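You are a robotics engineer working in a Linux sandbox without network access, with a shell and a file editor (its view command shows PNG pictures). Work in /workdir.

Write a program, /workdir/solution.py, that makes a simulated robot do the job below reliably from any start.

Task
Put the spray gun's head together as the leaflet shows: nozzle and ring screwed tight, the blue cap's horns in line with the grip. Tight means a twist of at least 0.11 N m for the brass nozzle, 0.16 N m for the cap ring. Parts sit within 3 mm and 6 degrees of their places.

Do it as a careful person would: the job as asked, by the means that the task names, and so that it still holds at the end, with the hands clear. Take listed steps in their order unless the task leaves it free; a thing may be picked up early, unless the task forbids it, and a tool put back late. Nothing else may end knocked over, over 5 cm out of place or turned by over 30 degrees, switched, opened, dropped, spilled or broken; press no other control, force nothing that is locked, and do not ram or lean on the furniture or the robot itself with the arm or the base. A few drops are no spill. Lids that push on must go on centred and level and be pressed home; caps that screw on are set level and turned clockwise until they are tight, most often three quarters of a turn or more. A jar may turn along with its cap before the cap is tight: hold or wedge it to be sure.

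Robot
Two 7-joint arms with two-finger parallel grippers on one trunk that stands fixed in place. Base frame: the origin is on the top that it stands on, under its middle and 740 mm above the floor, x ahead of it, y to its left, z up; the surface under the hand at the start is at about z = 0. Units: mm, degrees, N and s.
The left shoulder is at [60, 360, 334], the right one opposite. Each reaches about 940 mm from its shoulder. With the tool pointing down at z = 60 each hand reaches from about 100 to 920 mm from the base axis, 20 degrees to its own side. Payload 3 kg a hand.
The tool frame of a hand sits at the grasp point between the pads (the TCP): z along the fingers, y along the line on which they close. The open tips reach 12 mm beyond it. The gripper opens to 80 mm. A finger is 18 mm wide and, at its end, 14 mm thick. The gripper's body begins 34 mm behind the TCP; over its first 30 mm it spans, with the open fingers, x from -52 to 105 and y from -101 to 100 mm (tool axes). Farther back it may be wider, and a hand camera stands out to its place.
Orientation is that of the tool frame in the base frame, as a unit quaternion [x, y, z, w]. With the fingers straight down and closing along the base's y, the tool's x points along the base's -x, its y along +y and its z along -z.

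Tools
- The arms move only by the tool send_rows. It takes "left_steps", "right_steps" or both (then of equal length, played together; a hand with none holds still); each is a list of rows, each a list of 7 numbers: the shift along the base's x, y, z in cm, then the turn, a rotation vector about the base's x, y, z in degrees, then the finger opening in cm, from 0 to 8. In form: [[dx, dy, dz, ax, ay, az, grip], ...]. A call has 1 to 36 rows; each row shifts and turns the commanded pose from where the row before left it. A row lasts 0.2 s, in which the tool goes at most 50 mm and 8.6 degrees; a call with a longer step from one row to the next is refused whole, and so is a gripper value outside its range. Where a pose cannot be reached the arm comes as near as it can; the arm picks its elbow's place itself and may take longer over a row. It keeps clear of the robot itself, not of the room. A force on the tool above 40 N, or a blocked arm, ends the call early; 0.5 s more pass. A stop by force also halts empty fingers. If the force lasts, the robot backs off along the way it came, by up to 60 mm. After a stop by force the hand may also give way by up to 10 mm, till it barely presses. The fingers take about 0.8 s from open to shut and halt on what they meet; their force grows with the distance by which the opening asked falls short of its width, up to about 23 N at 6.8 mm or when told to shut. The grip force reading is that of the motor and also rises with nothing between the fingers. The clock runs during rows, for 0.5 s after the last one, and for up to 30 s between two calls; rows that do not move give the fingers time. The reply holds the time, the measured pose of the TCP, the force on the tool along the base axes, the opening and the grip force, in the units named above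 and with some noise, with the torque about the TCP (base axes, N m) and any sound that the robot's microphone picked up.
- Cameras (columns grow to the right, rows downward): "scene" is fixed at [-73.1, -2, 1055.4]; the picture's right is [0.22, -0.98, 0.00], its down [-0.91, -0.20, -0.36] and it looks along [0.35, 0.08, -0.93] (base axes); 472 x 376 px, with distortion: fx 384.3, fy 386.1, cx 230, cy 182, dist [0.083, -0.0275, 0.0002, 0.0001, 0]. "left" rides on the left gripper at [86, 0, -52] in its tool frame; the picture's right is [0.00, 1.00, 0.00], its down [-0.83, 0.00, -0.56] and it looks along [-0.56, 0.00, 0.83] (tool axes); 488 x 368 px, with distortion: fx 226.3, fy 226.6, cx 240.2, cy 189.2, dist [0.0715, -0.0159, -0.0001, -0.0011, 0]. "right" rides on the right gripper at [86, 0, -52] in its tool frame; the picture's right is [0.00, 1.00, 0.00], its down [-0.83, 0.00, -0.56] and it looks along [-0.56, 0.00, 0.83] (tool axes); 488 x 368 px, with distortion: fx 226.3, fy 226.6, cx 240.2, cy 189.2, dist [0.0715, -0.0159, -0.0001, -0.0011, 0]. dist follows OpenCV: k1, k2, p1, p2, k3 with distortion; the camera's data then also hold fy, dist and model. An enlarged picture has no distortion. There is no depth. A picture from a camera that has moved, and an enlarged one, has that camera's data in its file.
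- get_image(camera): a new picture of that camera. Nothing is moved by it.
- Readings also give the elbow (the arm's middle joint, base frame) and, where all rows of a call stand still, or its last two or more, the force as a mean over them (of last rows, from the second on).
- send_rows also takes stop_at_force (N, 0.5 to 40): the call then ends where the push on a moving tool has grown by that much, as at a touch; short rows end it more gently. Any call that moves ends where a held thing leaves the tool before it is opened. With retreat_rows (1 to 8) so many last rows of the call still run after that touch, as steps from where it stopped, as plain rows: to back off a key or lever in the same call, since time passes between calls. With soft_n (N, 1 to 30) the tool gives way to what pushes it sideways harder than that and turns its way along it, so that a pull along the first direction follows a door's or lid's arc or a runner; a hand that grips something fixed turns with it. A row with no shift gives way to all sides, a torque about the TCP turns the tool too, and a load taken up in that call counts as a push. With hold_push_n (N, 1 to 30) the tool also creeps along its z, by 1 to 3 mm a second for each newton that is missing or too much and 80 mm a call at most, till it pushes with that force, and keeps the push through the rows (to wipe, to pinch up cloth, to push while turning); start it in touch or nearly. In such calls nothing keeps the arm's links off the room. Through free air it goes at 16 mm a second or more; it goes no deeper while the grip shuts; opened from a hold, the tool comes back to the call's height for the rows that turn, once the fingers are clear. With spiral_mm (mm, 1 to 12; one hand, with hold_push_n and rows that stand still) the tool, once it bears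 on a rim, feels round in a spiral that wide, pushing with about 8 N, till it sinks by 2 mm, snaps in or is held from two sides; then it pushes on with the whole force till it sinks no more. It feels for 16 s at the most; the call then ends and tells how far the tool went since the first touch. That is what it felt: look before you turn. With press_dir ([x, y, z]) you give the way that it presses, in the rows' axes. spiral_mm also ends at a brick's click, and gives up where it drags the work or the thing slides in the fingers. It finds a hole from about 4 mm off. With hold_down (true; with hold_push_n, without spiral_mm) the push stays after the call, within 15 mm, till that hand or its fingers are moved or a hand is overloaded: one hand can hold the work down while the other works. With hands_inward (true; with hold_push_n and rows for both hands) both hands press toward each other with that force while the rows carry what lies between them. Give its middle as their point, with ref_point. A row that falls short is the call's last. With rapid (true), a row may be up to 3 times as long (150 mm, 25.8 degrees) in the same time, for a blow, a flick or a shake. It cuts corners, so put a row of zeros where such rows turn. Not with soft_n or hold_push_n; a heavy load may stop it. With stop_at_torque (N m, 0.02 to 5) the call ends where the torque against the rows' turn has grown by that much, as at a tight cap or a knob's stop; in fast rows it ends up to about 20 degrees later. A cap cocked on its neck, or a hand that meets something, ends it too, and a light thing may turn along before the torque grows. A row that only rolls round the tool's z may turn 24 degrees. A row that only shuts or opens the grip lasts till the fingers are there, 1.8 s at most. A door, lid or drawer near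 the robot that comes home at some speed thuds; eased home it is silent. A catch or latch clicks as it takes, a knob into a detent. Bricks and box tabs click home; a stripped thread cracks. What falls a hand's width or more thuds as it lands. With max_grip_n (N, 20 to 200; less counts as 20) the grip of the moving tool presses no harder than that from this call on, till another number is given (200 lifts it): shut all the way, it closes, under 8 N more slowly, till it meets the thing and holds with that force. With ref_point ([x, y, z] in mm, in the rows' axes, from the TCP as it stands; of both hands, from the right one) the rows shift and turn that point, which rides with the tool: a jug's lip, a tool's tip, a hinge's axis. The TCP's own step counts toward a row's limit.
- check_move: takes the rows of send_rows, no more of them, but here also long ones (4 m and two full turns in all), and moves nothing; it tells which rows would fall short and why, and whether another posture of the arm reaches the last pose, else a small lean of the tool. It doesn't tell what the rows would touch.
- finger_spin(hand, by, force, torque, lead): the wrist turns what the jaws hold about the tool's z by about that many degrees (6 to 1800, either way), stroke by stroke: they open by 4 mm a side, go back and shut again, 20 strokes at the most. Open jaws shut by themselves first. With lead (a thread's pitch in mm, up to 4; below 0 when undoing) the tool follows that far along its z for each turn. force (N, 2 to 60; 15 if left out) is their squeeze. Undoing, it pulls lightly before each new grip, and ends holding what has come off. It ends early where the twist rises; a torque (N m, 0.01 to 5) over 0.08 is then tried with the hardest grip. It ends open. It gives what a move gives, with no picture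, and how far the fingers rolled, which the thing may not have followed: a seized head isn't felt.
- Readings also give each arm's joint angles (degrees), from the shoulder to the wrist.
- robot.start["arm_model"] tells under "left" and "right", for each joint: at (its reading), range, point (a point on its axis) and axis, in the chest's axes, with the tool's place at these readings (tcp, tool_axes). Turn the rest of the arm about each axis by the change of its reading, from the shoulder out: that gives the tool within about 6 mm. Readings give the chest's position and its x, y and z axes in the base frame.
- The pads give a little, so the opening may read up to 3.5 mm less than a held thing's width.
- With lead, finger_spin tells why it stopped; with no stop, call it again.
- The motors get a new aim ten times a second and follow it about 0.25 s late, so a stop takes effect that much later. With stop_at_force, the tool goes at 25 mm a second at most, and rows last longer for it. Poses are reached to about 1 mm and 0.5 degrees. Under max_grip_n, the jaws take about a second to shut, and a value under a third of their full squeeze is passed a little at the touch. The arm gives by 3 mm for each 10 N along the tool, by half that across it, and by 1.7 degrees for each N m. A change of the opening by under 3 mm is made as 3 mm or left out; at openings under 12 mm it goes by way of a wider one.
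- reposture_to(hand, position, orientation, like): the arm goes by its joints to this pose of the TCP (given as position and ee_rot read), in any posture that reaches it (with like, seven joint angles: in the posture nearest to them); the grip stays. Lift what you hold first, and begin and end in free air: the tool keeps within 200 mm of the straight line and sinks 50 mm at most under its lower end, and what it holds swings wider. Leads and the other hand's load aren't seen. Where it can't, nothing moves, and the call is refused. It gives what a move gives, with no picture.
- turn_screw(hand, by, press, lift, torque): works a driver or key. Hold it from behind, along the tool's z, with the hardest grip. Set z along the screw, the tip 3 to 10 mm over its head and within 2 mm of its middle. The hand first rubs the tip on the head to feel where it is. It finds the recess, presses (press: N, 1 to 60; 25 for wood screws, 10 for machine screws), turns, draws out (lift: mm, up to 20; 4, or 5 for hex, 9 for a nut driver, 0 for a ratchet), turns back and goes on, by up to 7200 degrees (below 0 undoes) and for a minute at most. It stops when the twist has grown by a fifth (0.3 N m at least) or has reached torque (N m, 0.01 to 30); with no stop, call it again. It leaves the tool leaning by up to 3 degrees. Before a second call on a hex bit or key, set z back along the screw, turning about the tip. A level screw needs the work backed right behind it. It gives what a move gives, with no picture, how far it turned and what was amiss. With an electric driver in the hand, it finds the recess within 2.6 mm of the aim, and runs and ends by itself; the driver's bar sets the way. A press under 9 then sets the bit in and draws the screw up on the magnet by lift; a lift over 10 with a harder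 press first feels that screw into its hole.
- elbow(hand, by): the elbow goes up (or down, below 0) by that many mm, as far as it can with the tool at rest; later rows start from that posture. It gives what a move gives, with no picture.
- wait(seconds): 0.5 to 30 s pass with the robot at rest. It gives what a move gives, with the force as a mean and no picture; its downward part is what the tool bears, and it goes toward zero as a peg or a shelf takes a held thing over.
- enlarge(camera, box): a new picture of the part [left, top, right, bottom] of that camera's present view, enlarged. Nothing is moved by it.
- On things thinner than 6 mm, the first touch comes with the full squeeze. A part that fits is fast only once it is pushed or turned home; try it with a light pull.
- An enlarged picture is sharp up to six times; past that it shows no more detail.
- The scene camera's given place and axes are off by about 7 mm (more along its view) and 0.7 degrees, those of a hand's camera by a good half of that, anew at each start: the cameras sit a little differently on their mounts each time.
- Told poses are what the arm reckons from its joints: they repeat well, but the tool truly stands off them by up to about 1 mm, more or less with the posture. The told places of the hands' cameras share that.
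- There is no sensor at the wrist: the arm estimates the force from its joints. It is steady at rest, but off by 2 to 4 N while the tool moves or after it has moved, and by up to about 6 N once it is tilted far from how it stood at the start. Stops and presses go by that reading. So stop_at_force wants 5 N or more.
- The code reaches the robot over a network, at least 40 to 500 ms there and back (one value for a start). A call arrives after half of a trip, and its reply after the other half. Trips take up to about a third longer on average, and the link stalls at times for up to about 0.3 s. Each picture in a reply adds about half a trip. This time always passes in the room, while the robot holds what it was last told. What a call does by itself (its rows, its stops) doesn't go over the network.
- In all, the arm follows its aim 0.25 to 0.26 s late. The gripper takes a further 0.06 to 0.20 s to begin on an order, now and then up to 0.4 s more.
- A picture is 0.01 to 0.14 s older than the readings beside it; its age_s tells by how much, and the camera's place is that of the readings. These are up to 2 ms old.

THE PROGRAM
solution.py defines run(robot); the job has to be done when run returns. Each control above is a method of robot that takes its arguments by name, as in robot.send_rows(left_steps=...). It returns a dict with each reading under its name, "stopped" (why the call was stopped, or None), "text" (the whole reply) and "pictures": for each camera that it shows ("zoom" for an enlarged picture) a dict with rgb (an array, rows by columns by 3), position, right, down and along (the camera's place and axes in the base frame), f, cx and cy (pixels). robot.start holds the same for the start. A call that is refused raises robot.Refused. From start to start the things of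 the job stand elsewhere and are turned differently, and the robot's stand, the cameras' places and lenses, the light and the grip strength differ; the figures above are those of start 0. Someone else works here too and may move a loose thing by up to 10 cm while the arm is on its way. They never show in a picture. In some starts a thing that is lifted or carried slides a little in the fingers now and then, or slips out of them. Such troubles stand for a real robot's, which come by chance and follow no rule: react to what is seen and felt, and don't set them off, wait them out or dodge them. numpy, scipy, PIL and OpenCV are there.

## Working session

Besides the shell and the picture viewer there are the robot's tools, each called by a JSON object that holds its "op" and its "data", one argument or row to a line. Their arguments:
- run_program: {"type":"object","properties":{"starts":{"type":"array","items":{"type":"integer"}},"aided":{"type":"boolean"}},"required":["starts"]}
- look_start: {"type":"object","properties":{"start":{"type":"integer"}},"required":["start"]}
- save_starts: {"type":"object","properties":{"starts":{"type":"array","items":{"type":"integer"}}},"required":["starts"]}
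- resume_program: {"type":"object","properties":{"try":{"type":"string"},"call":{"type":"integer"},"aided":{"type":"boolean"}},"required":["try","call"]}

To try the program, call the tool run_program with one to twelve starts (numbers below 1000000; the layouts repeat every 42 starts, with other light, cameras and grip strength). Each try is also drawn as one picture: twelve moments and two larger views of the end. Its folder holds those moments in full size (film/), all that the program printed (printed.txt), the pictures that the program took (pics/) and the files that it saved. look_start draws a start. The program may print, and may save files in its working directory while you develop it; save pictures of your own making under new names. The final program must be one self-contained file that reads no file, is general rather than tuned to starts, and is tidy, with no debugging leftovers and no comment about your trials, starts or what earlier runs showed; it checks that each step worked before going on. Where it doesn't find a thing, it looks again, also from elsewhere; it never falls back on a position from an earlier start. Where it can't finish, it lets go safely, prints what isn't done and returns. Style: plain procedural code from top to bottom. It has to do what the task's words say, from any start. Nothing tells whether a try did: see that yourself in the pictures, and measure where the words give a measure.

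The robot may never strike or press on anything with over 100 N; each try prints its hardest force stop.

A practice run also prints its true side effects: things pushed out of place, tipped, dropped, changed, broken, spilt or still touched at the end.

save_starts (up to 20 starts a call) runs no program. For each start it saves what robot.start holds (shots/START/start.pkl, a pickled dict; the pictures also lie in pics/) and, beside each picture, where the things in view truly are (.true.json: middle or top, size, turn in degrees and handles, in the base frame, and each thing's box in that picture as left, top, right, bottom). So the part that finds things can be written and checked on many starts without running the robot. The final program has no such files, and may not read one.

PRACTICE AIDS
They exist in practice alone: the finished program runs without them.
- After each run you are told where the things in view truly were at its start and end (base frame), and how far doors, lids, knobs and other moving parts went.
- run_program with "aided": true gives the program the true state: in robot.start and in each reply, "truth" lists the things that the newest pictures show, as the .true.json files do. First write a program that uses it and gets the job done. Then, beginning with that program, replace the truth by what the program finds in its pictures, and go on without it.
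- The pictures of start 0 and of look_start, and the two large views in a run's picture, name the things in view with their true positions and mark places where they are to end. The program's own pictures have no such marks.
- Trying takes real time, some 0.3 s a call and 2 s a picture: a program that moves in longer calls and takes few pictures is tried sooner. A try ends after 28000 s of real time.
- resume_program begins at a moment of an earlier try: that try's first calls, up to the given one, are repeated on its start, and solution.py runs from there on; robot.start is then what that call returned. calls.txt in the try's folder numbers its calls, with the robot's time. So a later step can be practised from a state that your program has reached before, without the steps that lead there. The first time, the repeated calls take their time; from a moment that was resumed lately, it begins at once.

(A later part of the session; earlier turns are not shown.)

```bash
cd /workdir && cat src/c_fit.py src/d_move.py
```

```text
# ---------------------------------------------------------------- shapes and their edges in a picture

def make_shape(outline, rims, blocks=(), lines=(), round_=True):
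    """A turned body with the closed outline [(radius, z), ...], plus convex blocks.

    rims are the corners of the outline that show as circles, lines further straight edges.
    """
    outline = np.array(outline, float)
    height, radius = outline[:, 1].max(), outline[:, 0].max()
    bottom = outline[:, 1].min()
    solid = np.zeros((int((height - bottom) * 10) + 21, int(radius * 10) + 21), np.uint8)
    both = np.vstack([outline, outline[::-1] * [-1, 1]]) if outline[0, 0] == 0 else outline
    cv2.fillPoly(solid, [np.int32(np.round((both - [0, bottom]) * 10 + [0, 10]))], 1)
    lines, planes, hull = list(lines), [], []
    for corners in blocks:
        planes.append(ConvexHull(corners).equations)
        hull += list(corners)
        for k in range(4):
            lines += [(corners[k], corners[k + 4]), (corners[k + 4], corners[(k + 1) % 4 + 4])]
    around = np.radians(np.arange(0, 360, 15))
    hull = np.array(hull + [(r * np.cos(a), r * np.sin(a), z)
                            for r, z in outline[ConvexHull(np.vstack([outline, outline * [-1, 1]])).vertices % len(outline)]
                            for a in around])
    return SimpleNamespace(outline=outline, rims=outline[list(rims)], solid=cv2.erode(solid, np.ones((5, 5), np.uint8)),
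                           bottom=bottom, planes=planes, lines=np.array(lines, float).reshape(-1, 2, 3),
                           hull=np.unique(hull.round(2), axis=0), radius=radius, height=hull[:, 2].max(), round=round_)


def wire_shape(lines):
    """A shape that is only some straight edges."""
    return make_shape([(0, 0), (0.1, 0), (0, 0.1)], (), lines=lines, round_=False)


def top_rim(low, high):
    """The four upper edges of a box."""
    corners = [(x, y, high[2]) for x, y in (low[:2], (low[0], high[1]), high[:2], (high[0], low[1]))]
    return wire_shape(list(zip(corners, corners[1:] + corners[:1])))


def horn(side):
    return np.array([(x, side * y, z) for z, inner, outer in ((24.0, 6.0, 12.0), (35.8, 9.4, 11.8))
                     for x, y in ((-3.5, inner), (3.5, inner), (3.5, outer), (-3.5, outer))])


SHAPES = {
    "seal": make_shape([(6.25, 0), (9.3, 0), (9.3, 8.7), (9, 9), (6.7, 9), (6.25, 8.5)], (0, 1, 2, 5)),
    "nozzle": make_shape([(0, 16), (6.1, 10), (6.1, 0), (9.6, 0), (9.6, 10.5), (8.9, 11), (2.1, 21.7), (1.7, 24), (0, 24)],
                         (2, 3, 4, 7)),
    "baffle": make_shape([(10.25, 0), (16.45, 0), (16.45, 8.3), (15.8, 9), (10.9, 9), (10.25, 8.1)], (0, 1, 2, 4, 5)),
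    "cap": make_shape([(3.9, 22), (10.5, 19), (10.5, 0), (16.45, 0), (16.45, 3), (13.45, 3), (13.45, 22.3), (12, 24), (3.9, 24)],
                      (2, 3, 4, 5, 7, 8), (horn(1), horn(-1)), round_=False),
    "ring": make_shape([(14, 18), (18.3, 18), (18.3, 0), (22.2, 0), (22.2, 19), (21, 21), (14.8, 21), (14, 20.2)],
                       (2, 3, 4, 5, 7)),
    "head": make_shape([(0, -40), (19, -40), (19, -15), (18, -15), (18, -1), (17, 0), (6, 0), (6, 15), (4.6, 16),
                        (1.2, 16), (1.2, 22.5), (0.5, 27), (0, 27)], (5, 8)),
    "board": top_rim(-BOARD_SIZE / 2, BOARD_SIZE / 2),
}


# Edges of an open finger's pad that the hand's own camera sees; y counts from the pad's face.
PAD_EDGES = np.array([[(8.75, 9.4, -2.9), (8.75, 9.4, 8.5)], [(-6.2, 8, -4.3), (7.2, 8, -4.3)],
                      [(-8.75, 1, -3.9), (-8.75, 7, -3.9)], [(8.25, 2, 11.6), (8.25, 7.5, 11.6)],
                      [(-8.75, 0, -3.2), (-8.75, 0, 1.1)]])
# Boxes that cover a finger: half its width, from and to which y beyond the pad's face, from and to which z.
FINGER_BOXES = ((9.8, -0.7, 15, -5, 13), (12, 7, 30, -40, -4))


def inside(shape, points):
    rows = np.clip((points[..., 2] - shape.bottom) * 10 + 10.5, 0, shape.solid.shape[0] - 1).astype(int)
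    columns = np.minimum(np.hypot(points[..., 0], points[..., 1]) * 10 + 0.5, shape.solid.shape[1] - 1).astype(int)
    within = shape.solid[rows, columns] > 0
    for planes in shape.planes:
        within |= (points @ planes[:, :3].T + planes[:, 3]).max(-1) < -0.2
    return within


def hidden(shape, points, eye):
    """Which points the shape hides from the eye; all in the shape's frame."""
    reach = np.r_[0.6:6:0.6, 6:50:1.5]
    return inside(shape, points[:, None] + unit(eye - points)[:, None] * reach[:, None]).any(1)


def shape_edges(shape, eye, spacing):
    """Points on the edges that the eye sees, with the edges' directions; in the shape's frame."""
    points, tangents, lines = [], [], list(shape.lines)
    for radius, z in shape.rims:
        a = np.linspace(0, 2 * np.pi, max(int(2 * np.pi * radius / spacing), 6), endpoint=False)
        points.append(np.c_[radius * np.cos(a), radius * np.sin(a), np.full_like(a, z)])
        tangents.append(np.c_[-np.sin(a), np.cos(a), 0 * a])
    distance, bearing = max(np.hypot(eye[0], eye[1]), 1e-6), np.arctan2(eye[1], eye[0])
    for (r0, z0), (r1, z1) in zip(shape.outline, shape.outline[1:]):
        if z1 - z0 > 1.5:
            grazing = (r0 + (r1 - r0) / (z1 - z0) * (eye[2] - z0)) / distance
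            for a in bearing + np.arccos(grazing) * np.array([1, -1]) if abs(grazing) < 1 else ():
                lines.append([(r * np.cos(a), r * np.sin(a), z) for r, z in ((r0, z0), (r1, z1))])
    for a, b in np.array(lines).reshape(-1, 2, 3):
        count = int(np.linalg.norm(b - a) / spacing) + 1
        points.append(a + np.outer((np.arange(count) + 0.5) / count, b - a))
        tangents.append(np.tile(unit(b - a), (count, 1)))
    points, tangents = np.vstack(points), np.vstack(tangents)
    seen = ~hidden(shape, points, eye)
    return points[seen], tangents[seen]


def behind_box(points, eye, low, high):
    """Which points a box hides from the eye."""
    way = eye - points
    way = np.where(np.abs(way) < 1e-6, 1e-6, way)
    a, b = (np.minimum(low, high) - points) / way, (np.maximum(low, high) - points) / way
    enter, leave = np.minimum(a, b).max(-1), np.maximum(a, b).min(-1)
    return (enter < leave) & (leave > 0) & (enter < 1)


def behind_fingers(view, points):
    if view.tool is None:
        return np.zeros(points.shape[:-1], bool)
    points, eye, half = local(points, view.tool), local(view.pose[0], view.tool), view.width / 2
    return np.any([behind_box(points, eye, (-x, side * (half + inner), near), (x, side * (half + outer), far))
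                   for side in (1, -1) for x, inner, outer, near, far in FINGER_BOXES], 0)


def make_view(picture, pose, tool=None, width=80.0):
    """A picture without distortion, taken from the given camera pose."""
    rgb, focal = np.asarray(picture["rgb"]), float(picture["f"])
    lens = np.array([[focal, 0, picture["cx"]], [0, picture.get("fy", focal), picture["cy"]], [0, 0, 1]], float)
    if "dist" in picture:
        plain = lens.copy()
        plain[1, 1] = focal
        rgb = cv2.undistort(rgb, lens, np.array(picture["dist"], float), None, plain)
    return SimpleNamespace(rgb=rgb, focal=focal, centre=lens[:2, 2], pose=pose, tool=tool, width=width, slopes=None,
                           blurred={}, size=np.array(rgb.shape[1::-1]))


def project(view, points, pose=None):
    seen = local(np.asarray(points, float), pose or view.pose)
    return view.centre + view.focal * seen[..., :2] / np.maximum(seen[..., 2:], 1.0)


def rays(view, pixels):
    flat = (np.asarray(pixels, float) - view.centre) / view.focal
    return np.concatenate([flat, np.ones(flat.shape[:-1] + (1,))], -1) @ view.pose[1].T


def on_level(view, pixels, height):
    way = rays(view, pixels)
    return view.pose[0] + way * (height - view.pose[0][2]) / np.minimum(way[..., 2:], -1e-3)


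def in_picture(view, pixels, border=3):
    return np.all((pixels >= border) & (pixels < view.size - border), -1)


def sample(image, pixels):
    count = pixels[..., 0].size
    flat = np.resize(pixels.astype(np.float32), (count // 1024 + 1, 1024, 2))
    values = cv2.remap(image, flat, None, cv2.INTER_LINEAR, borderMode=cv2.BORDER_REPLICATE)
    return values.reshape((-1,) + image.shape[2:])[:count].reshape(pixels.shape[:-1] + image.shape[2:])


def slopes(view):
    """Per pixel: the colour gradient's products xx, xy and yy, in units of a faint edge."""
    if view.slopes is None:
        smooth = cv2.GaussianBlur(np.sqrt(view.rgb.astype(np.float32) + 4), (0, 0), 1.1)
        dx, dy = cv2.Sobel(smooth, -1, 1, 0) / 8, cv2.Sobel(smooth, -1, 0, 1) / 8
        products = np.dstack([(dx * dx).sum(2), (dx * dy).sum(2), (dy * dy).sum(2)])
        view.slopes = products / max(12 * np.median(products[..., 0] + products[..., 2]), 0.005)
    return view.slopes


def across(products, normals):
    """Edge strength across the normals less that along them, and the whole strength."""
    xx, xy, yy = np.moveaxis(products, -1, 0)
    nx, ny = np.moveaxis(normals, -1, 0)
    return (xx - yy) * (nx * nx - ny * ny) + 4 * xy * nx * ny, xx + yy


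def visible_edges(view, shape, pose, spacing, covers=()):
    """Edge points (in the shape's frame) that show in the view, their pixels and normals there."""
    points, tangents = shape_edges(shape, local(view.pose[0], pose), spacing)
    world = pose[0] + points @ pose[1].T
    pixels = project(view, world)
    along = unit(project(view, world + 0.05 * tangents @ pose[1].T) - pixels)
    keep = in_picture(view, pixels) & ~behind_fingers(view, world)
    for cover, cover_pose in covers:
        keep &= ~hidden(cover, local(world, cover_pose), local(view.pose[0], cover_pose))
    return points[keep], pixels[keep], along[keep, ::-1] * [1, -1]


def edge_scores(view, pixels, normals, blur):
    """How well each stack of pixels lies on edges across the normals, give or take blur pixels."""
    blur = max(round(blur), 1)
    if blur not in view.blurred:
        products = slopes(view)
        strength = products[..., :1] + products[..., 2:]
        view.blurred[blur] = cv2.GaussianBlur(products / (strength + 3), (0, 0), blur) * (1 + blur / 2)
    strength = across(sample(view.blurred[blur], pixels), normals)[0]
    return (np.clip(strength, -0.2, 1) * in_picture(view, pixels)).mean(-1)


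def grid(*axes):
    return np.stack(np.meshgrid(*axes, indexing="ij"), -1).reshape(-1, len(axes))


def span(reach, step):
    return np.linspace(-reach, reach, 2 * int(np.ceil(reach / step)) + 1)


def best_shift(view, shape, pose, shifts, blur, count=90, covers=()):
    """The shift of the pose under which the shape's edges show best (blur in mm), and its score."""
    points, _, normals = visible_edges(view, shape, pose, blur, covers)
    if len(points) < 10:
        return pose, 0.0
    some = np.linspace(0, len(points) - 1, min(count, len(points))).astype(int)
    pixels = project(view, pose[0] + points[some] @ pose[1].T + shifts[:, None])
    scores = edge_scores(view, pixels, normals[some], blur * view.focal / np.linalg.norm(pose[0] - view.pose[0]))
    return shifted(pose, shifts[scores.argmax()]), scores.max()


def match_edges(view, pixels, normals, reach):
    """For each model pixel, how far along its normal the best edge lies, and how good that is."""
    steps = np.arange(-np.ceil(reach) - 1, np.ceil(reach) + 1.1, 0.5)
    strength, whole = across(sample(slopes(view), pixels[:, None] + normals[:, None] * steps[:, None]), normals[:, None])
    quality = np.maximum(strength, 0) ** 2 / (whole + 1e-6) / (whole + 1)
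    peak = np.zeros_like(quality, bool)
    peak[:, 1:-1] = (strength[:, 1:-1] >= strength[:, :-2]) & (strength[:, 1:-1] > strength[:, 2:])
    merit = peak * quality * np.maximum(strength, 0) ** 0.15 * np.exp(-0.5 * (steps / (0.7 * reach)) ** 2)
    rows, best = np.arange(len(pixels)), np.clip(merit.argmax(1), 1, len(steps) - 2)
    before, at, after = (strength[rows, best + k] for k in (-1, 0, 1))
    offset = steps[best] + 0.25 * np.clip((after - before) / np.maximum(2 * at - before - after, 1e-6), -1, 1)
    return offset, quality[rows, best] * peak[rows, best]


def fit_edges(staging, spread, reaches=(3.0, 2.0, 1.2, 0.8, 0.5, 0.4), covers=(), spacing=0.8):
    """Adjust some numbers till the shapes' edges lie on those of the pictures.

    staging(numbers) lists (view, camera pose, shape, pose); the numbers start at zero and are
    trusted to about spread. Returns them and, per entry, the share of edges that was found.
    """
    spread = np.asarray(spread, float)
    numbers = np.zeros(len(spread))
    for reach in reaches:
        matches, shares = [], []
        for view, camera, shape, pose in staging(numbers):
            slopes(view)
            view = SimpleNamespace(**{**vars(view), "pose": camera})
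            points, pixels, normals = visible_edges(view, shape, pose, spacing, covers)
            if len(points) < 10:
                return numbers, np.zeros(1)
            scale = view.focal / np.linalg.norm(pose[0] - camera[0])
            offset, quality = match_edges(view, pixels, normals, max(reach * scale, 2.0))
            matches.append((points, pixels + normals * offset[:, None], normals, quality, max(0.4 * reach * scale, 0.7)))
            shares.append(np.mean(quality * (np.abs(offset) < max(0.4 * scale, 1.3))))

        def misses(values):
            return np.concatenate([np.sum((project(view, pose[0] + m[0] @ pose[1].T, camera) - m[1]) * m[2], 1) / m[4]
                                   for (view, camera, _, pose), m in zip(staging(values), matches)])

        miss = misses(numbers)
        jacobian = np.stack([(misses(numbers + 0.01 * e) - miss) / 0.01 for e in np.eye(len(numbers))], 1)
        quality, step = np.concatenate([m[3] for m in matches]), np.zeros(len(numbers))
        for _ in range(6):
            weighted = jacobian.T * quality / (1 + (miss + jacobian @ step) ** 2) / 4
            step = -np.linalg.solve(weighted @ jacobian + np.diag(spread ** -2), weighted @ miss + numbers / spread ** 2)
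        numbers = numbers + step
    return numbers, np.array(shares)


def nudged(pose, numbers, pivot=0.0):
    """The pose shifted by numbers[:3] and turned by numbers[3:] about its own axes, at a height on its z."""
    rotation = pose[1] @ turn(numbers[3:6])
    return pose[0] + numbers[:3] + pivot * (pose[1][:, 2] - rotation[:, 2]), rotation


def fit_pose(views, shape, pose, shift=(10, 10, 10), tilt=15.0, covers=(), **options):
    """Refine a pose from the edges in the views; returns it and the share of edges found."""
    def staging(numbers):
        return [(view, view.pose, shape, nudged(pose, numbers, shape.height / 2)) for view in views]

    numbers, shares = fit_edges(staging, [*shift, tilt, tilt, 0.01 if shape.round else 20], covers=covers, **options)
    return nudged(pose, numbers, shape.height / 2), shares.mean()


# ---------------------------------------------------------------- moving and taking pictures

def act(w, control, **arguments):
    w.reading = getattr(w.robot, control)(**arguments)
    return w.reading


def tool_pose(w, hand):
    return np.array(w.reading[hand + "_position"], float), Rotation.from_quat(w.reading[hand + "_ee_rot"]).as_matrix()


def width_of(w, hand):
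    return w.reading[hand + "_width"]


def send(w, hand, steps, **options):
    """Play (shift, turn) steps with the present grip order."""
    rows = [[*map(float, np.divide(shift, 10)), *map(float, spin), float(w.grip[hand]) / 10] for shift, spin in steps]
    return act(w, "send_rows", **{hand + "_steps": rows}, **options)


def slide(w, hand, shift, spin=(0, 0, 0), step=25.0, rest=0, **options):
    """Shift and turn the tool along a straight line; tells whether it got through."""
    count = int(max(np.linalg.norm(shift) / step, np.linalg.norm(spin) / 7)) + 1
    steps = [(np.divide(shift, count), np.divide(spin, count))] * count + [(np.zeros(3), np.zeros(3))] * rest
    for first in range(0, len(steps), 36):
        if send(w, hand, steps[first:first + 36], **options)["stopped"]:
            return False
    return True


def slide_to(w, hand, pose, **options):
    """Go straight to the pose; tells whether the tool arrived."""
    position, rotation = tool_pose(w, hand)
    through = slide(w, hand, pose[0] - position, rotvec(pose[1] @ rotation.T), **options)
    position, rotation = tool_pose(w, hand)
    return through and np.linalg.norm(pose[0] - position) < 2.5 and np.linalg.norm(rotvec(pose[1] @ rotation.T)) < 2


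def set_grip(w, hand, width, **options):
    w.grip[hand] = float(np.clip(width, 0, 80))
    send(w, hand, [(np.zeros(3), np.zeros(3))], **options)
    return width_of(w, hand)


def riding_balls(w, hand):
    """The fingers, and a ball round whatever they hold."""
    balls = finger_balls(width_of(w, hand))
    return np.vstack([balls, [[0, 0, 6, 26]]]) if w.grip[hand] == 0 else balls


def travel(w, hand, goal):
    """Take the arm to a posture by a free route; tells whether it arrived."""
    arm = w.arms[hand]
    route = joint_route(w, hand, goal, riding_balls(w, hand))
    for posture in route or ():
        start = joints_of(w, hand)
        pieces = int(np.max(np.abs(posture - start) / [50, 50, 50, 50, 70, 70, 170])) + 1
        for joints in np.linspace(start, posture, pieces + 1)[1:]:
            position, rotation = tool_poses(arm, joint_motions(arm, joints[None]))
            try:
                act(w, "reposture_to", hand=hand, position=position[0].tolist(),
                    orientation=Rotation.from_matrix(rotation[0]).as_quat().tolist(), like=joints.tolist())
            except w.robot.Refused:
                return False
            if w.reading["stopped"]:
                return False
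    return route is not None


def rest_for(w, hand, joints):
    """For each stack of postures, the other arm's resting posture that leaves it room (or -1), and a cost."""
    flat, present = joints.reshape(-1, 7), joints_of(w, other(hand))
    slack = np.array([partner_slack(w, hand, flat, rest).reshape(joints.shape[:-1]).min(-1) for rest in REST_POSTURES])
    cost = np.array([0, 0.3, 0.6])[:, None] + np.clip(1 - slack / 25, 0, 1) * 2 + np.where(slack > 0, 0, np.inf) \
        + (np.abs(REST_POSTURES - present).max(1) > 12)[:, None]
    return cost.argmin(0), cost.min(0)


def park(w, hand, rest=0):
    if np.abs(joints_of(w, hand) - REST_POSTURES[rest]).max() > 12 and not travel(w, hand, REST_POSTURES[rest]):
        raise Trouble(f"the {hand} arm finds no way out of the work")


def reach_options(w, hand, paths, costs=0.0):
    """Ways for the arm to pass through each path, a list of tool poses, cheapest first.

    An option holds the path's index, the joints at its first pose and the other arm's resting posture.
    """
    arm = w.arms[hand]
    joints, owners, cost = postures(w, hand, [path[-1] for path in paths])
    stack, good = [joints], np.ones(len(joints), bool)
    for k in range(len(paths[0]) - 2, -1, -1) if len(joints) else ():
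        joints, reached = solve_joints(arm, np.array([paths[i][k][0] for i in owners]),
                                       np.array([paths[i][k][1] for i in owners]), joints, 8, 0.0)
        good &= reached & (np.abs(joints - stack[-1]).max(1) < 60)
        stack.append(joints)
    stack, owners, cost = np.stack(stack[::-1], 1)[good], owners[good], cost[good]
    if not len(stack):
        return []
    slack = own_slack(w, hand, stack.reshape(-1, 7)).reshape(stack.shape[:2]).min(1)
    rest, rest_cost = rest_for(w, hand, stack)
    cost = cost + rest_cost + np.broadcast_to(costs, len(paths))[owners] + 2 * np.clip(1 - slack / 20, 0, 1) \
        + travel_cost(stack[:, 0], joints_of(w, hand))
    return [SimpleNamespace(hand=hand, index=owners[k], joints=stack[k, 0], rest=rest[k], cost=cost[k])
            for k in np.argsort(cost) if slack[k] > 0 and np.isfinite(cost[k])]


def take_option(w, options, tries=4):
    """Travel to the first of the options that can be got to, and return it."""
    for option in options[:tries]:
        park(w, other(option.hand), option.rest)
        if hasattr(option, "grip"):
            set_grip(w, option.hand, option.grip.opening)
        if travel(w, option.hand, option.joints):
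            return option
    return None


def free_options(w, hand, poses, costs=0.0):
    """Options for reaching those of the poses that lie well in free air."""
    balls = np.vstack([HAND_BALLS, riding_balls(w, hand)])
    placed = place_balls(balls, np.array([p[0] for p in poses]), np.array([p[1] for p in poses]))
    free = np.minimum(ground_gap(w, placed) - 35, np.minimum(gun_gap(w, placed), room_gap(w, placed)) - 8) > 0
    return reach_options(w, hand, [[p] for p in poses], costs + np.where(free, 0, np.inf))


def go_to_any(w, hand, poses, costs=0.0):
    """Travel to the handiest of the poses; returns its index, or None."""
    option = take_option(w, free_options(w, hand, poses, costs))
    return option and option.index


def travel_cost(a, b):
    return np.linalg.norm((a - b) * [1, 1, 1, 1, 0.6, 0.6, 0.3], axis=-1) / 60


def told_pose(picture):
    axes = np.array([picture["right"], picture["down"], picture["along"]], float).T
    return np.array(picture["position"], float), Rotation.from_matrix(axes).as_matrix()


def view_of(w, camera, picture):
    told = told_pose(picture)
    if camera not in HANDS:
        return make_view(picture, told)
    tool = compose(told, inverse(w.told_mount[camera]))
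    return make_view(picture, compose(tool, w.mount[camera]), tool, width_of(w, camera))


def wide_view(w, camera):
    return view_of(w, camera, w.robot.get_image(camera=camera)["pictures"][camera])


def enlarged(w, camera, middle, half_height):
    """An enlarged view round a pixel of the camera's whole picture."""
    size = np.array(w.lens[camera]["rgb"].shape[1::-1], float)
    half = size / size[1] * np.clip(half_height, size[1] / 13, size[1] / 2)
    middle = np.clip(middle, half, size - half)
    box = np.r_[middle - half, middle + half].round().astype(int).tolist()
    return view_of(w, camera, w.robot.enlarge(camera=camera, box=box)["pictures"]["zoom"])


def camera_pose(w, camera):
    return compose(tool_pose(w, camera), w.mount[camera]) if camera in HANDS else told_pose(w.lens[camera])


def close_view(w, camera, points, margin):
    """An enlarged view that holds the points, with a margin in mm round them."""
    lens, seen = w.lens[camera], local(np.atleast_2d(points), camera_pose(w, camera))
    depth = np.maximum(seen[:, 2:], 30)
    flat = seen[:, :2] / depth
    flat *= 1 + lens.get("dist", [0])[0] * np.sum(flat ** 2, 1, keepdims=True)
    pixels, border = [lens["cx"], lens["cy"]] + lens["f"] * flat, lens["f"] * margin / depth
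    low, high = (pixels - border).min(0), (pixels + border).max(0)
    return enlarged(w, camera, (low + high) / 2, np.max((high - low) * [0.76, 1]) / 2)


def viewing_pose(w, hand, point, distance, yaw, lean, offside=0.0):
    """The tool pose that has the point at this distance, offside degrees toward the fingers from the camera's axis."""
    rotation, (eye, axes) = leaning(yaw, lean), w.mount[hand]
    return point - rotation @ (eye + distance * axes @ turn(-EX * offside) @ EZ), rotation


def make_world(robot):
    start = robot.start
    w = SimpleNamespace(robot=robot, reading=start, arms={h: make_arm(start, h) for h in HANDS},
                        grip={h: 80.0 for h in HANDS}, lens=dict(start["pictures"]), told_mount={}, mount={},
                        board=None, gun=None, leaflet=None, stack_top=27.0, stack_radius=6.0, parts={}, seated={}, held={})
    act(w, "wait", seconds=1)
    for hand in HANDS:
        w.lens[hand] = robot.get_image(camera=hand)["pictures"][hand]
        w.mount[hand] = w.told_mount[hand] = compose(inverse(tool_pose(w, hand)), told_pose(w.lens[hand]))
    return w
```

```bash
cd /workdir && cat src/e_look.py
```

```text
# ---------------------------------------------------------------- finding things

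def calibrate(w, hand):
    """Find how the hand's camera really sits, from the open fingers' pads in its picture."""
    origin, told = (np.zeros(3), np.eye(3)), w.told_mount[hand]
    pads = wire_shape([(edge + [0, 40, 0]) * [1, side, 1] for edge in PAD_EDGES for side in (1, -1)])
    position, rotation = tool_pose(w, hand)
    views = [close_view(w, hand, position + side * 45 * rotation[:, 1], 27) for side in (1, -1)]
    shifts = grid(span(12, 0.8), span(12, 0.8), span(24, 1.6)) @ told[1].T
    scores = 0
    for view in views:
        view.pose, view.tool = told, None
        points, _, normals = visible_edges(view, pads, origin, 2.0)
        scores += edge_scores(view, project(view, points - shifts[:, None]), normals, 3)
    rough = shifted(told, shifts[scores.argmax()])
    numbers, shares = fit_edges(lambda x: [(view, nudged(rough, x), pads, origin) for view in views],
                                [5, 5, 5, 0.25, 0.25, 0.25], (1.0, 0.6, 0.4, 0.3), spacing=0.4)
    if shares.min() > 0.5:
        w.mount[hand] = nudged(rough, numbers)
    return shares.min() > 0.5


def look_down(w, point, hands=HANDS, height=520.0):
    """Bring a hand's camera high over the point; returns that hand, or None."""
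    options = []
    for hand in hands:
        choices = grid([0, -30, 30, -60, 60, -90, 90, 180], [-32, -20], [0, 50, -50])
        poses = [viewing_pose(w, hand, point, height + rise, yaw, lean, -32 - lean) for yaw, lean, rise in choices]
        options += free_options(w, hand, poses, np.abs(choices - [0, -32, 0]) @ [0.03, 0.05, 0.02])
    option = take_option(w, sorted(options, key=lambda option: option.cost))
    return option and option.hand


def planar(pose, x, y, yaw):
    return pose[0] + [x, y, 0], turn(EZ * yaw) @ pose[1]


def warmth(rgb):
    rgb = rgb.astype(np.float32)
    return (rgb[..., 0] - rgb[..., 2]) / (rgb[..., 0] + rgb[..., 2] + 20)


def largest_patch(mask):
    """The pixels (column, row) of the mask's largest patch."""
    count, labels, stats, _ = cv2.connectedComponentsWithStats(cv2.morphologyEx(np.uint8(mask), cv2.MORPH_OPEN, np.ones((3, 3))))
    return np.argwhere(labels == 1 + stats[1:, -1].argmax())[:, ::-1] if count > 1 else np.zeros((0, 2))


def wood_in(view):
    warm = cv2.GaussianBlur(warmth(view.rgb), (0, 0), 1)
    return warm > np.median(warm) + 0.14


def find_board(view):
    """The pose of the wooden board, as far as it shows, and whether all of it does."""
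    points = on_level(view, largest_patch(wood_in(view)), BOARD_SIZE[2])
    if len(points) < 1500:
        return None, False
    middle, size, yaw = cv2.minAreaRect(np.float32(points[:, :2]))
    yaw = (yaw + 90 * (size[0] > size[1]) + 90) % 180 - 90
    rough = np.array([*middle, BOARD_SIZE[2] / 2]), turn(EZ * yaw)
    numbers, shares = fit_edges(lambda x: [(view, view.pose, SHAPES["board"], planar(rough, *x))], [15, 15, 3], (16, 10, 6, 5), spacing=6)
    return planar(rough, *numbers), shares[0] > 0.4 and np.abs(sorted(size) - BOARD_SIZE[:2]).max() < 45


def leaflet_pose(x, y, yaw):
    return np.array([x, y, 0.0]), turn(EZ * yaw) @ turn(EY * LEAFLET_LEAN)


def find_leaflet(view, board):
    """The pose of the leaflet behind the board, from where its pale face begins; or None."""
    half, height = LEAFLET_SIZE[0] / 2, LEAFLET_SIZE[1]
    rim = np.array([(0, y, 0) for y in np.linspace(-half + 10, half - 10, 20)]
                   + [(0, side * half, z) for side in (1, -1) for z in np.linspace(10, height / 2, 10)])
    inward = np.array([EZ] * 20 + [-EY] * 10 + [EY] * 10)
    light = cv2.GaussianBlur(np.log(view.rgb.astype(np.float32) + 10), (0, 0), 0.8)
    blocked = behind_fingers(view, on_level(view, grid(range(view.size[1]), range(view.size[0]))[:, ::-1], 0))
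    usable = cv2.erode(np.float32(~blocked.reshape(view.size[::-1]) & view.rgb.any(2)), np.ones((7, 7)))
    best = np.array([board[0][0] + 220, board[0][1], 0])
    for reach, step, depth in (((130, 420, 30), (5, 10, 3), 7), ((8, 14, 3), (1, 2, 0.5), 3)):
        trials = best + grid(*map(span, reach, step))
        rotations = turn(trials[:, 2:] * EZ) @ turn(EY * LEAFLET_LEAN)
        within, beyond = (project(view, (trials * [1, 1, 0])[:, None] + (rim + side * depth * inward) @ rotations.transpose(0, 2, 1))
                          for side in (1, -1))
        rise = (sample(light, within) - sample(light, beyond)).min(-1)
        scores = (np.clip(rise / 0.25, -1, 1) * sample(usable, within) * sample(usable, beyond)).mean(1)
        best = trials[scores.argmax()]
    return leaflet_pose(*best) if scores.max() > 0.3 else None


def find_gun(w, hand, view):
    """The pose of the gun's head over its stand's plate, or None."""
    plate = top_rim(*PLATE)
    middle, shifts = w.board[0] * [1, 1, 0] + EZ * HEAD_HEIGHT, grid(span(70, 5), span(180, 5), [0]) @ w.board[1].T
    rough = max((best_shift(view, plate, (middle - 40 * turn(EZ * yaw) @ EY, turn(EZ * yaw)), shifts, 4.0, 60)
                 for yaw in range(0, 180, 4)), key=lambda found: found[1])[0]
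    view = close_view(w, hand, rough[0] + rough[1] @ [0, 40, -70], 130)
    numbers, shares = fit_edges(lambda x: [(view, view.pose, plate, planar(rough, *x))], [8, 8, 3], (8, 5, 3, 2), spacing=3)
    ends = [compose(planar(rough, *numbers), end) for end in ((np.zeros(3), np.eye(3)), (80 * EY, turn(EZ * 180)))]
    gun = max((best_shift(view, SHAPES["head"], end, grid(span(6, 1), span(6, 1), [0]), 1.0) for end in ends),
              key=lambda found: found[1])[0]
    gun, share = fit_pose([close_view(w, hand, gun[0], 30)], SHAPES["head"], gun, (2, 2, 0.3), 0.01)
    return gun if min(shares[0], share) > 0.4 else None


def solid_corners(solid):
    if len(solid) == 2:
        return grid(*zip(*solid)).astype(float)
    a, b, radius = np.array(solid[0], float), np.array(solid[1], float), solid[2]
    rim = turn(np.outer(np.arange(0, 360, 30), EZ)) @ EX * radius * 1.04 @ swing(EZ, b - a).T
    return np.vstack([a + rim, b + rim])


def silhouette(view, points):
    """Which pixels the convex hull of the points covers."""
    mask = np.zeros(view.rgb.shape[:2], np.uint8)
    if local(points, view.pose)[:, 2].max() > 5:
        cv2.fillConvexPoly(mask, cv2.convexHull(np.int32(np.round(np.clip(project(view, points), -3e4, 3e4)))), 1)
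    return mask > 0


def open_ground(w, view):
    """Which pixels show the board or the table, rather than the gun, the leaflet or the robot."""
    base = np.zeros(3), np.eye(3)
    things = [(base, MAST_SOLIDS), (w.gun, GUN_SOLIDS + [((0, 0, 0), (0, 0, w.stack_top), w.stack_radius + 3)])]
    things += [(base, foot_solids(arm)) for arm in w.arms.values()]
    if w.leaflet is not None:
        half = LEAFLET_SIZE[0] / 2 + 3
        things.append((w.leaflet, [((0, -half, -2), (1, half, LEAFLET_SIZE[1]))]))
    if view.tool is not None:
        things.append((view.tool, [((-x, side * (view.width / 2 + inner), near), (x, side * (view.width / 2 + outer), far))
                                   for side in (1, -1) for x, inner, outer, near, far in FINGER_BOXES]))
    covered = np.any([silhouette(view, pose[0] + solid_corners(solid) @ pose[1].T) for pose, solids in things for solid in solids], 0)
    return cv2.erode(np.uint8(view.rgb.any(2) & ~covered), np.ones((5, 5), np.uint8))


def standing_out(image, scale, size):
    """By how much things up to this size in mm rise above their surroundings."""
    wide, narrow = (np.ones((2 * int(scale * across / 2) + 1,) * 2, np.uint8) for across in (62, size))
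    rim = len(narrow)
    ground = cv2.morphologyEx(np.pad(cv2.morphologyEx(image, cv2.MORPH_CLOSE, wide), rim, "edge"), cv2.MORPH_OPEN, narrow)
    return image - ground[rim:-rim, rim:-rim]


def likeness(view, name, scale):
    """Per pixel, from 0 to 1: how much it looks like the part, at scale pixels to the mm."""
    red, green, blue = np.moveaxis(np.log(cv2.GaussianBlur(view.rgb.astype(np.float32), (0, 0), 0.8) + 10), 2, 0)
    if name == "seal":
        value = standing_out(np.minimum(red, blue), scale, 36) / 0.2 - 0.1 - 5 * np.maximum(np.abs(red - blue) - 0.2, 0)
    elif name == "nozzle":
        value = standing_out(np.minimum(red, green) - blue, scale, 40) / 0.3 - 0.1
    elif name == "ring":
        value = standing_out(-np.maximum(red, blue), scale, 70) / 0.3 - 0.2 - 2 * np.abs(red - blue)
    else:
        value = (red - green - 0.4 if name == "baffle" else blue - red - 0.3) / 0.2
    return np.clip(value, 0, 1)


def sightings(w, view, name):
    """Places in the view that look like the part: (strength, point), the likeliest first."""
    nearest = on_level(view, view.size / 2, 15.0)
    scale = view.focal / local(nearest, view.pose)[2]
    strength = cv2.GaussianBlur(likeness(view, name, scale) * open_ground(w, view), (0, 0), 0.75 * scale * SHAPES[name].radius)
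    found = []
    for _ in range(3):
        _, peak, _, pixel = cv2.minMaxLoc(strength)
        point = on_level(view, pixel, 15.0)
        if peak > 0.1 and beside_board(w, point) < 330:
            found.append((peak, point))
        cv2.circle(strength, pixel, int(scale * 2 * SHAPES[name].radius), 0, -1)
    return found


def settled(w, name, pose, eye):
    """The pose moved along the line of sight till the part rests on the board or the table."""
    hull = pose[0] + SHAPES[name].hull @ pose[1].T
    lowest = hull[:, 2].min()
    level = ground_level(w, hull[hull[:, 2] < lowest + 4].mean(0), 3)
    way = middle_of(name, pose) - eye
    return shifted(pose, way * (level - lowest) / way[2])


def lying_ways(name):
    """Rotations in which the part may lie."""
    axes = [(0, 0)] + [(tilt, heading) for tilt in (20, 42) for heading in range(0, 360, 45)] + [(180, 0)] * (name == "ring") \
        + [(96 if name == "cap" else 90, heading) for heading in range(0, 180 if name in REVERSIBLE else 360, 12)]
    return [turn(EZ * heading) @ turn(EY * tilt) @ turn(EZ * roll)
            for tilt, heading in axes for roll in ((0,) if SHAPES[name].round else range(0, 180, 30))]


def recognise(w, view, name, point, rotations):
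    """The pose of the part near the point, from these rough rotations; None if it is not there."""
    shape, eye = SHAPES[name], view.pose[0]
    scale = view.focal / np.linalg.norm(point - eye)
    shown = open_ground(w, view) * silhouette(view, point + grid(*[(-shape.radius - 17, shape.radius + 17)] * 2, [-15, 15])) > 0
    alike = likeness(view, name, scale) * shown
    shifts = grid(span(10, 1.25), span(10, 1.25), [0])

    def colours(pose):
        """How much of the outline the part's colour fills, and how much of that colour the outline holds."""
        within = alike[shown & silhouette(view, pose[0] + shape.hull @ pose[1].T)]
        return within.sum() / max(len(within), 1), within.sum() / max(alike.sum(), 1)

    def merit(found):
        pose, edges = found
        leaning_on_nothing = 8 < tilt_of(pose) < 75 and abs(beside_board(w, pose[0])) > shape.radius + 8
        return edges + np.dot(colours(pose), (0.5, 1.5)) - 0.15 * (leaning_on_nothing or tilt_of(pose) > 135)

    def refined(pose):
        give = 15 if tilt_of(pose) > 5 else 4
        for reaches in ((2.5, 1.8, 1.2), (1.2, 0.8, 0.5, 0.4)):
            pose, share = fit_pose([view], shape, settled(w, name, pose, eye), (5, 5, 1.5), give, reaches=reaches)
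        return pose, share

    guesses = [best_shift(view, shape, settled(w, name, (point - r[:, 2] * shape.height / 2, r), eye), shifts, 1.0, 120)
               for r in rotations]
    pose, share = max((refined(pose) for pose, _ in sorted(guesses, key=merit)[-8:]), key=merit)
    fill, held = colours(pose)
    print('   recognise', name, middle_of(name, pose), round(tilt_of(pose)), np.round(np.array([share, fill, held]) * 100))  #DBG
    if name in REVERSIBLE and tilt_of(pose) > 90:
        pose = compose(pose, (EZ * shape.height, turn(EX * 180)))
    if tilt_of(pose) < 6:
        rotation = swing(pose[1][:, 2], EZ) @ pose[1]
        pose = middle_of(name, pose) - EZ * shape.height / 2, rotation
    return pose if share > 0.42 and fill > 0.25 and held > 0.55 else None


def spot_parts(w, hand, view, names):
    """Take a close look at whatever looks like one of these parts in the view, and note those that are."""
    for name in names:
        for _, point in sightings(w, view, name):
            pose = recognise(w, close_view(w, hand, point, 40), name, point, lying_ways(name))
            if pose:
                w.parts[name] = pose
                break


def loose_parts(w):
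    return [name for name in ORDER if name not in w.seated]


def survey(w):
    """Find the board, the leaflet, the gun and the loose parts from high above."""
    places = [np.array([310.0, y, 0]) for y in (0, -450, 450, -200, 200)]
    for _ in range(8):
        point = places.pop(0) if places else np.array([400.0, 0, 0])
        hand = look_down(w, point, height=540)
        view = hand and wide_view(w, hand)
        board, whole = find_board(view) if view else (None, False)
        if board is None:
            continue
        above = board[0] * [1, 1, 0] + 30 * EX
        if np.linalg.norm((above - point) * [2, 1, 1]) > 150:
            places.insert(0, above)
        elif whole:
            w.board, w.leaflet = board, find_leaflet(view, board)
            gun = find_gun(w, hand, view)
            if gun:
                w.gun = gun
                spot_parts(w, hand, view, loose_parts(w))
                return
            places.insert(0, above + np.array([-40, 40, 0]) * (1 if point[1] < above[1] + 20 else -1))
    raise Trouble("the gun is not to be seen")


def search(w, name):
    """Look for a part, from over where it was and then from all round the board."""
    middle = w.board[0] * [1, 1, 0]
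    places = [(0, 0, 540), (-90, 250, 420), (-90, -250, 420), (130, 220, 460), (130, -220, 460), (-110, 0, 400), (120, 0, 460),
              (50, 520, 500), (50, -520, 500)]
    if name in w.parts:
        places.insert(0, (*(w.parts.pop(name)[0] - middle)[:2] * 0.7, 450))
    for x, y, height in places:
        hand = look_down(w, middle + [x, y, 0], height=height)
        if hand:
            spot_parts(w, hand, wide_view(w, hand), loose_parts(w))
            if name in w.parts:
                return
    raise Trouble(f"the {name} is not to be seen")


def look_closely(w, hand, name):
    """Measure a part again, and the board's edge beside it; tells whether it was still there."""
    middle = middle_of(name, w.parts[name])
    view = close_view(w, hand, middle, SHAPES[name].radius + 24)
    pose = recognise(w, view, name, middle, [w.parts[name][1]] + lying_ways(name))
    if pose:
        w.parts[name] = pose
        numbers, shares = fit_edges(lambda x: [(view, view.pose, SHAPES["board"], planar(w.board, *x, 0))], [2, 2], (3, 2, 1.2),
                                    [(SHAPES[name], pose)], 1.5)
        print('   board', numbers, shares)  #DBG
        if shares[0] > 0.5:
            w.board = planar(w.board, *numbers, 0)
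    return pose is not None


def find_held(view, name, held):
    """The pose in the tool of the part between the fingers, which may have slid or swung; None if it does not show."""
    shape = SHAPES[name]
    shifts = grid(span(7, 1), [0], span(9, 1)) @ view.tool[1].T

    def moved(pose, numbers):
        pivot = middle_of(name, pose)
        spin = turn(numbers[3:5] @ np.eye(3)[:2])
        return compose(view.tool, (pivot + numbers[:3] + spin @ (pose[0] - pivot), spin @ pose[1] @ turn(EZ * numbers[5])))

    def refined(pose, spread):
        numbers, shares = fit_edges(lambda x: [(view, view.pose, shape, moved(pose, x))], spread, (2.0, 1.2, 0.8, 0.5, 0.4))
        return compose(inverse(view.tool), moved(pose, numbers)), shares[0]

    spin = 0.01 if shape.round else 6
    guesses = [best_shift(view, shape, moved(held, np.array([0, 0, 0, 0, pitch, 0])), shifts, 0.8) for pitch in span(48, 8)]
    rough = max(guesses, key=lambda guess: guess[1])[0]
    slipped = refined(compose(inverse(view.tool), rough), [2, 0.5, 2, 1.5, 8, spin])
    kept = refined(held, [0.7, 0.3, 2, 0.7, 1.2, spin])
    print('   held', name, *[f"{p[0]} ax{p[1][:, 2] * 57.3} {s:.2f}" for p, s in ((held, 0), kept, slipped)])  #DBG
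    pose, share = slipped if slipped[1] > kept[1] + 0.06 else kept
    return pose if share > 0.35 else None


def stack_shapes(w, but=None):
    return [(SHAPES[name], compose(w.gun, pose)) for name, pose in w.seated.items() if name != but]


def find_head(w, view, covers=()):
    """Measure the gun's head again; tells whether it shows where it should."""
    rough, _ = best_shift(view, SHAPES["head"], w.gun, grid(span(5, 0.7), span(5, 0.7), [0]), 0.7, 120, [*covers, *stack_shapes(w)])
    covers = [*covers] + [(shape, shifted(pose, rough[0] - w.gun[0])) for shape, pose in stack_shapes(w)]
    numbers, shares = fit_edges(lambda x: [(view, view.pose, SHAPES["head"], shifted(rough, x))], [1.5, 1.5, 0.5],
                                (1.2, 0.8, 0.5, 0.4), covers, 0.5)
    print('   head', rough[0] + numbers, rough[0] + numbers - w.gun[0], shares * 100)  #DBG
    if shares[0] > 0.3:
        w.gun = shifted(rough, numbers)
    return shares[0] > 0.3


def find_on_gun(w, view, name):
    """The pose, in the gun's frame, of a part that is on the head; None if it does not show there."""
    shape, covers = SHAPES[name], [(SHAPES["head"], w.gun)] + stack_shapes(w, name)
    shifts = grid([0], [0], np.arange(-3, 24, 0.6))
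    guesses = [best_shift(view, shape, compose(w.gun, (EZ * HOME[name], turn(EZ * yaw))), shifts, 0.7, 200, covers)
               for yaw in ([0] if shape.round else span(90, 6))]
    pose, share = fit_pose([view], shape, max(guesses, key=lambda guess: guess[1])[0], (0.3, 0.3, 2), 2, covers,
                           reaches=(1.5, 1.0, 0.6, 0.4), spacing=0.5)
    pose = compose(inverse(w.gun), pose)
    print('   on gun', name, pose[0], rotvec(pose[1]), round(share, 2))  #DBG
    return pose if share > 0.4 else None
```

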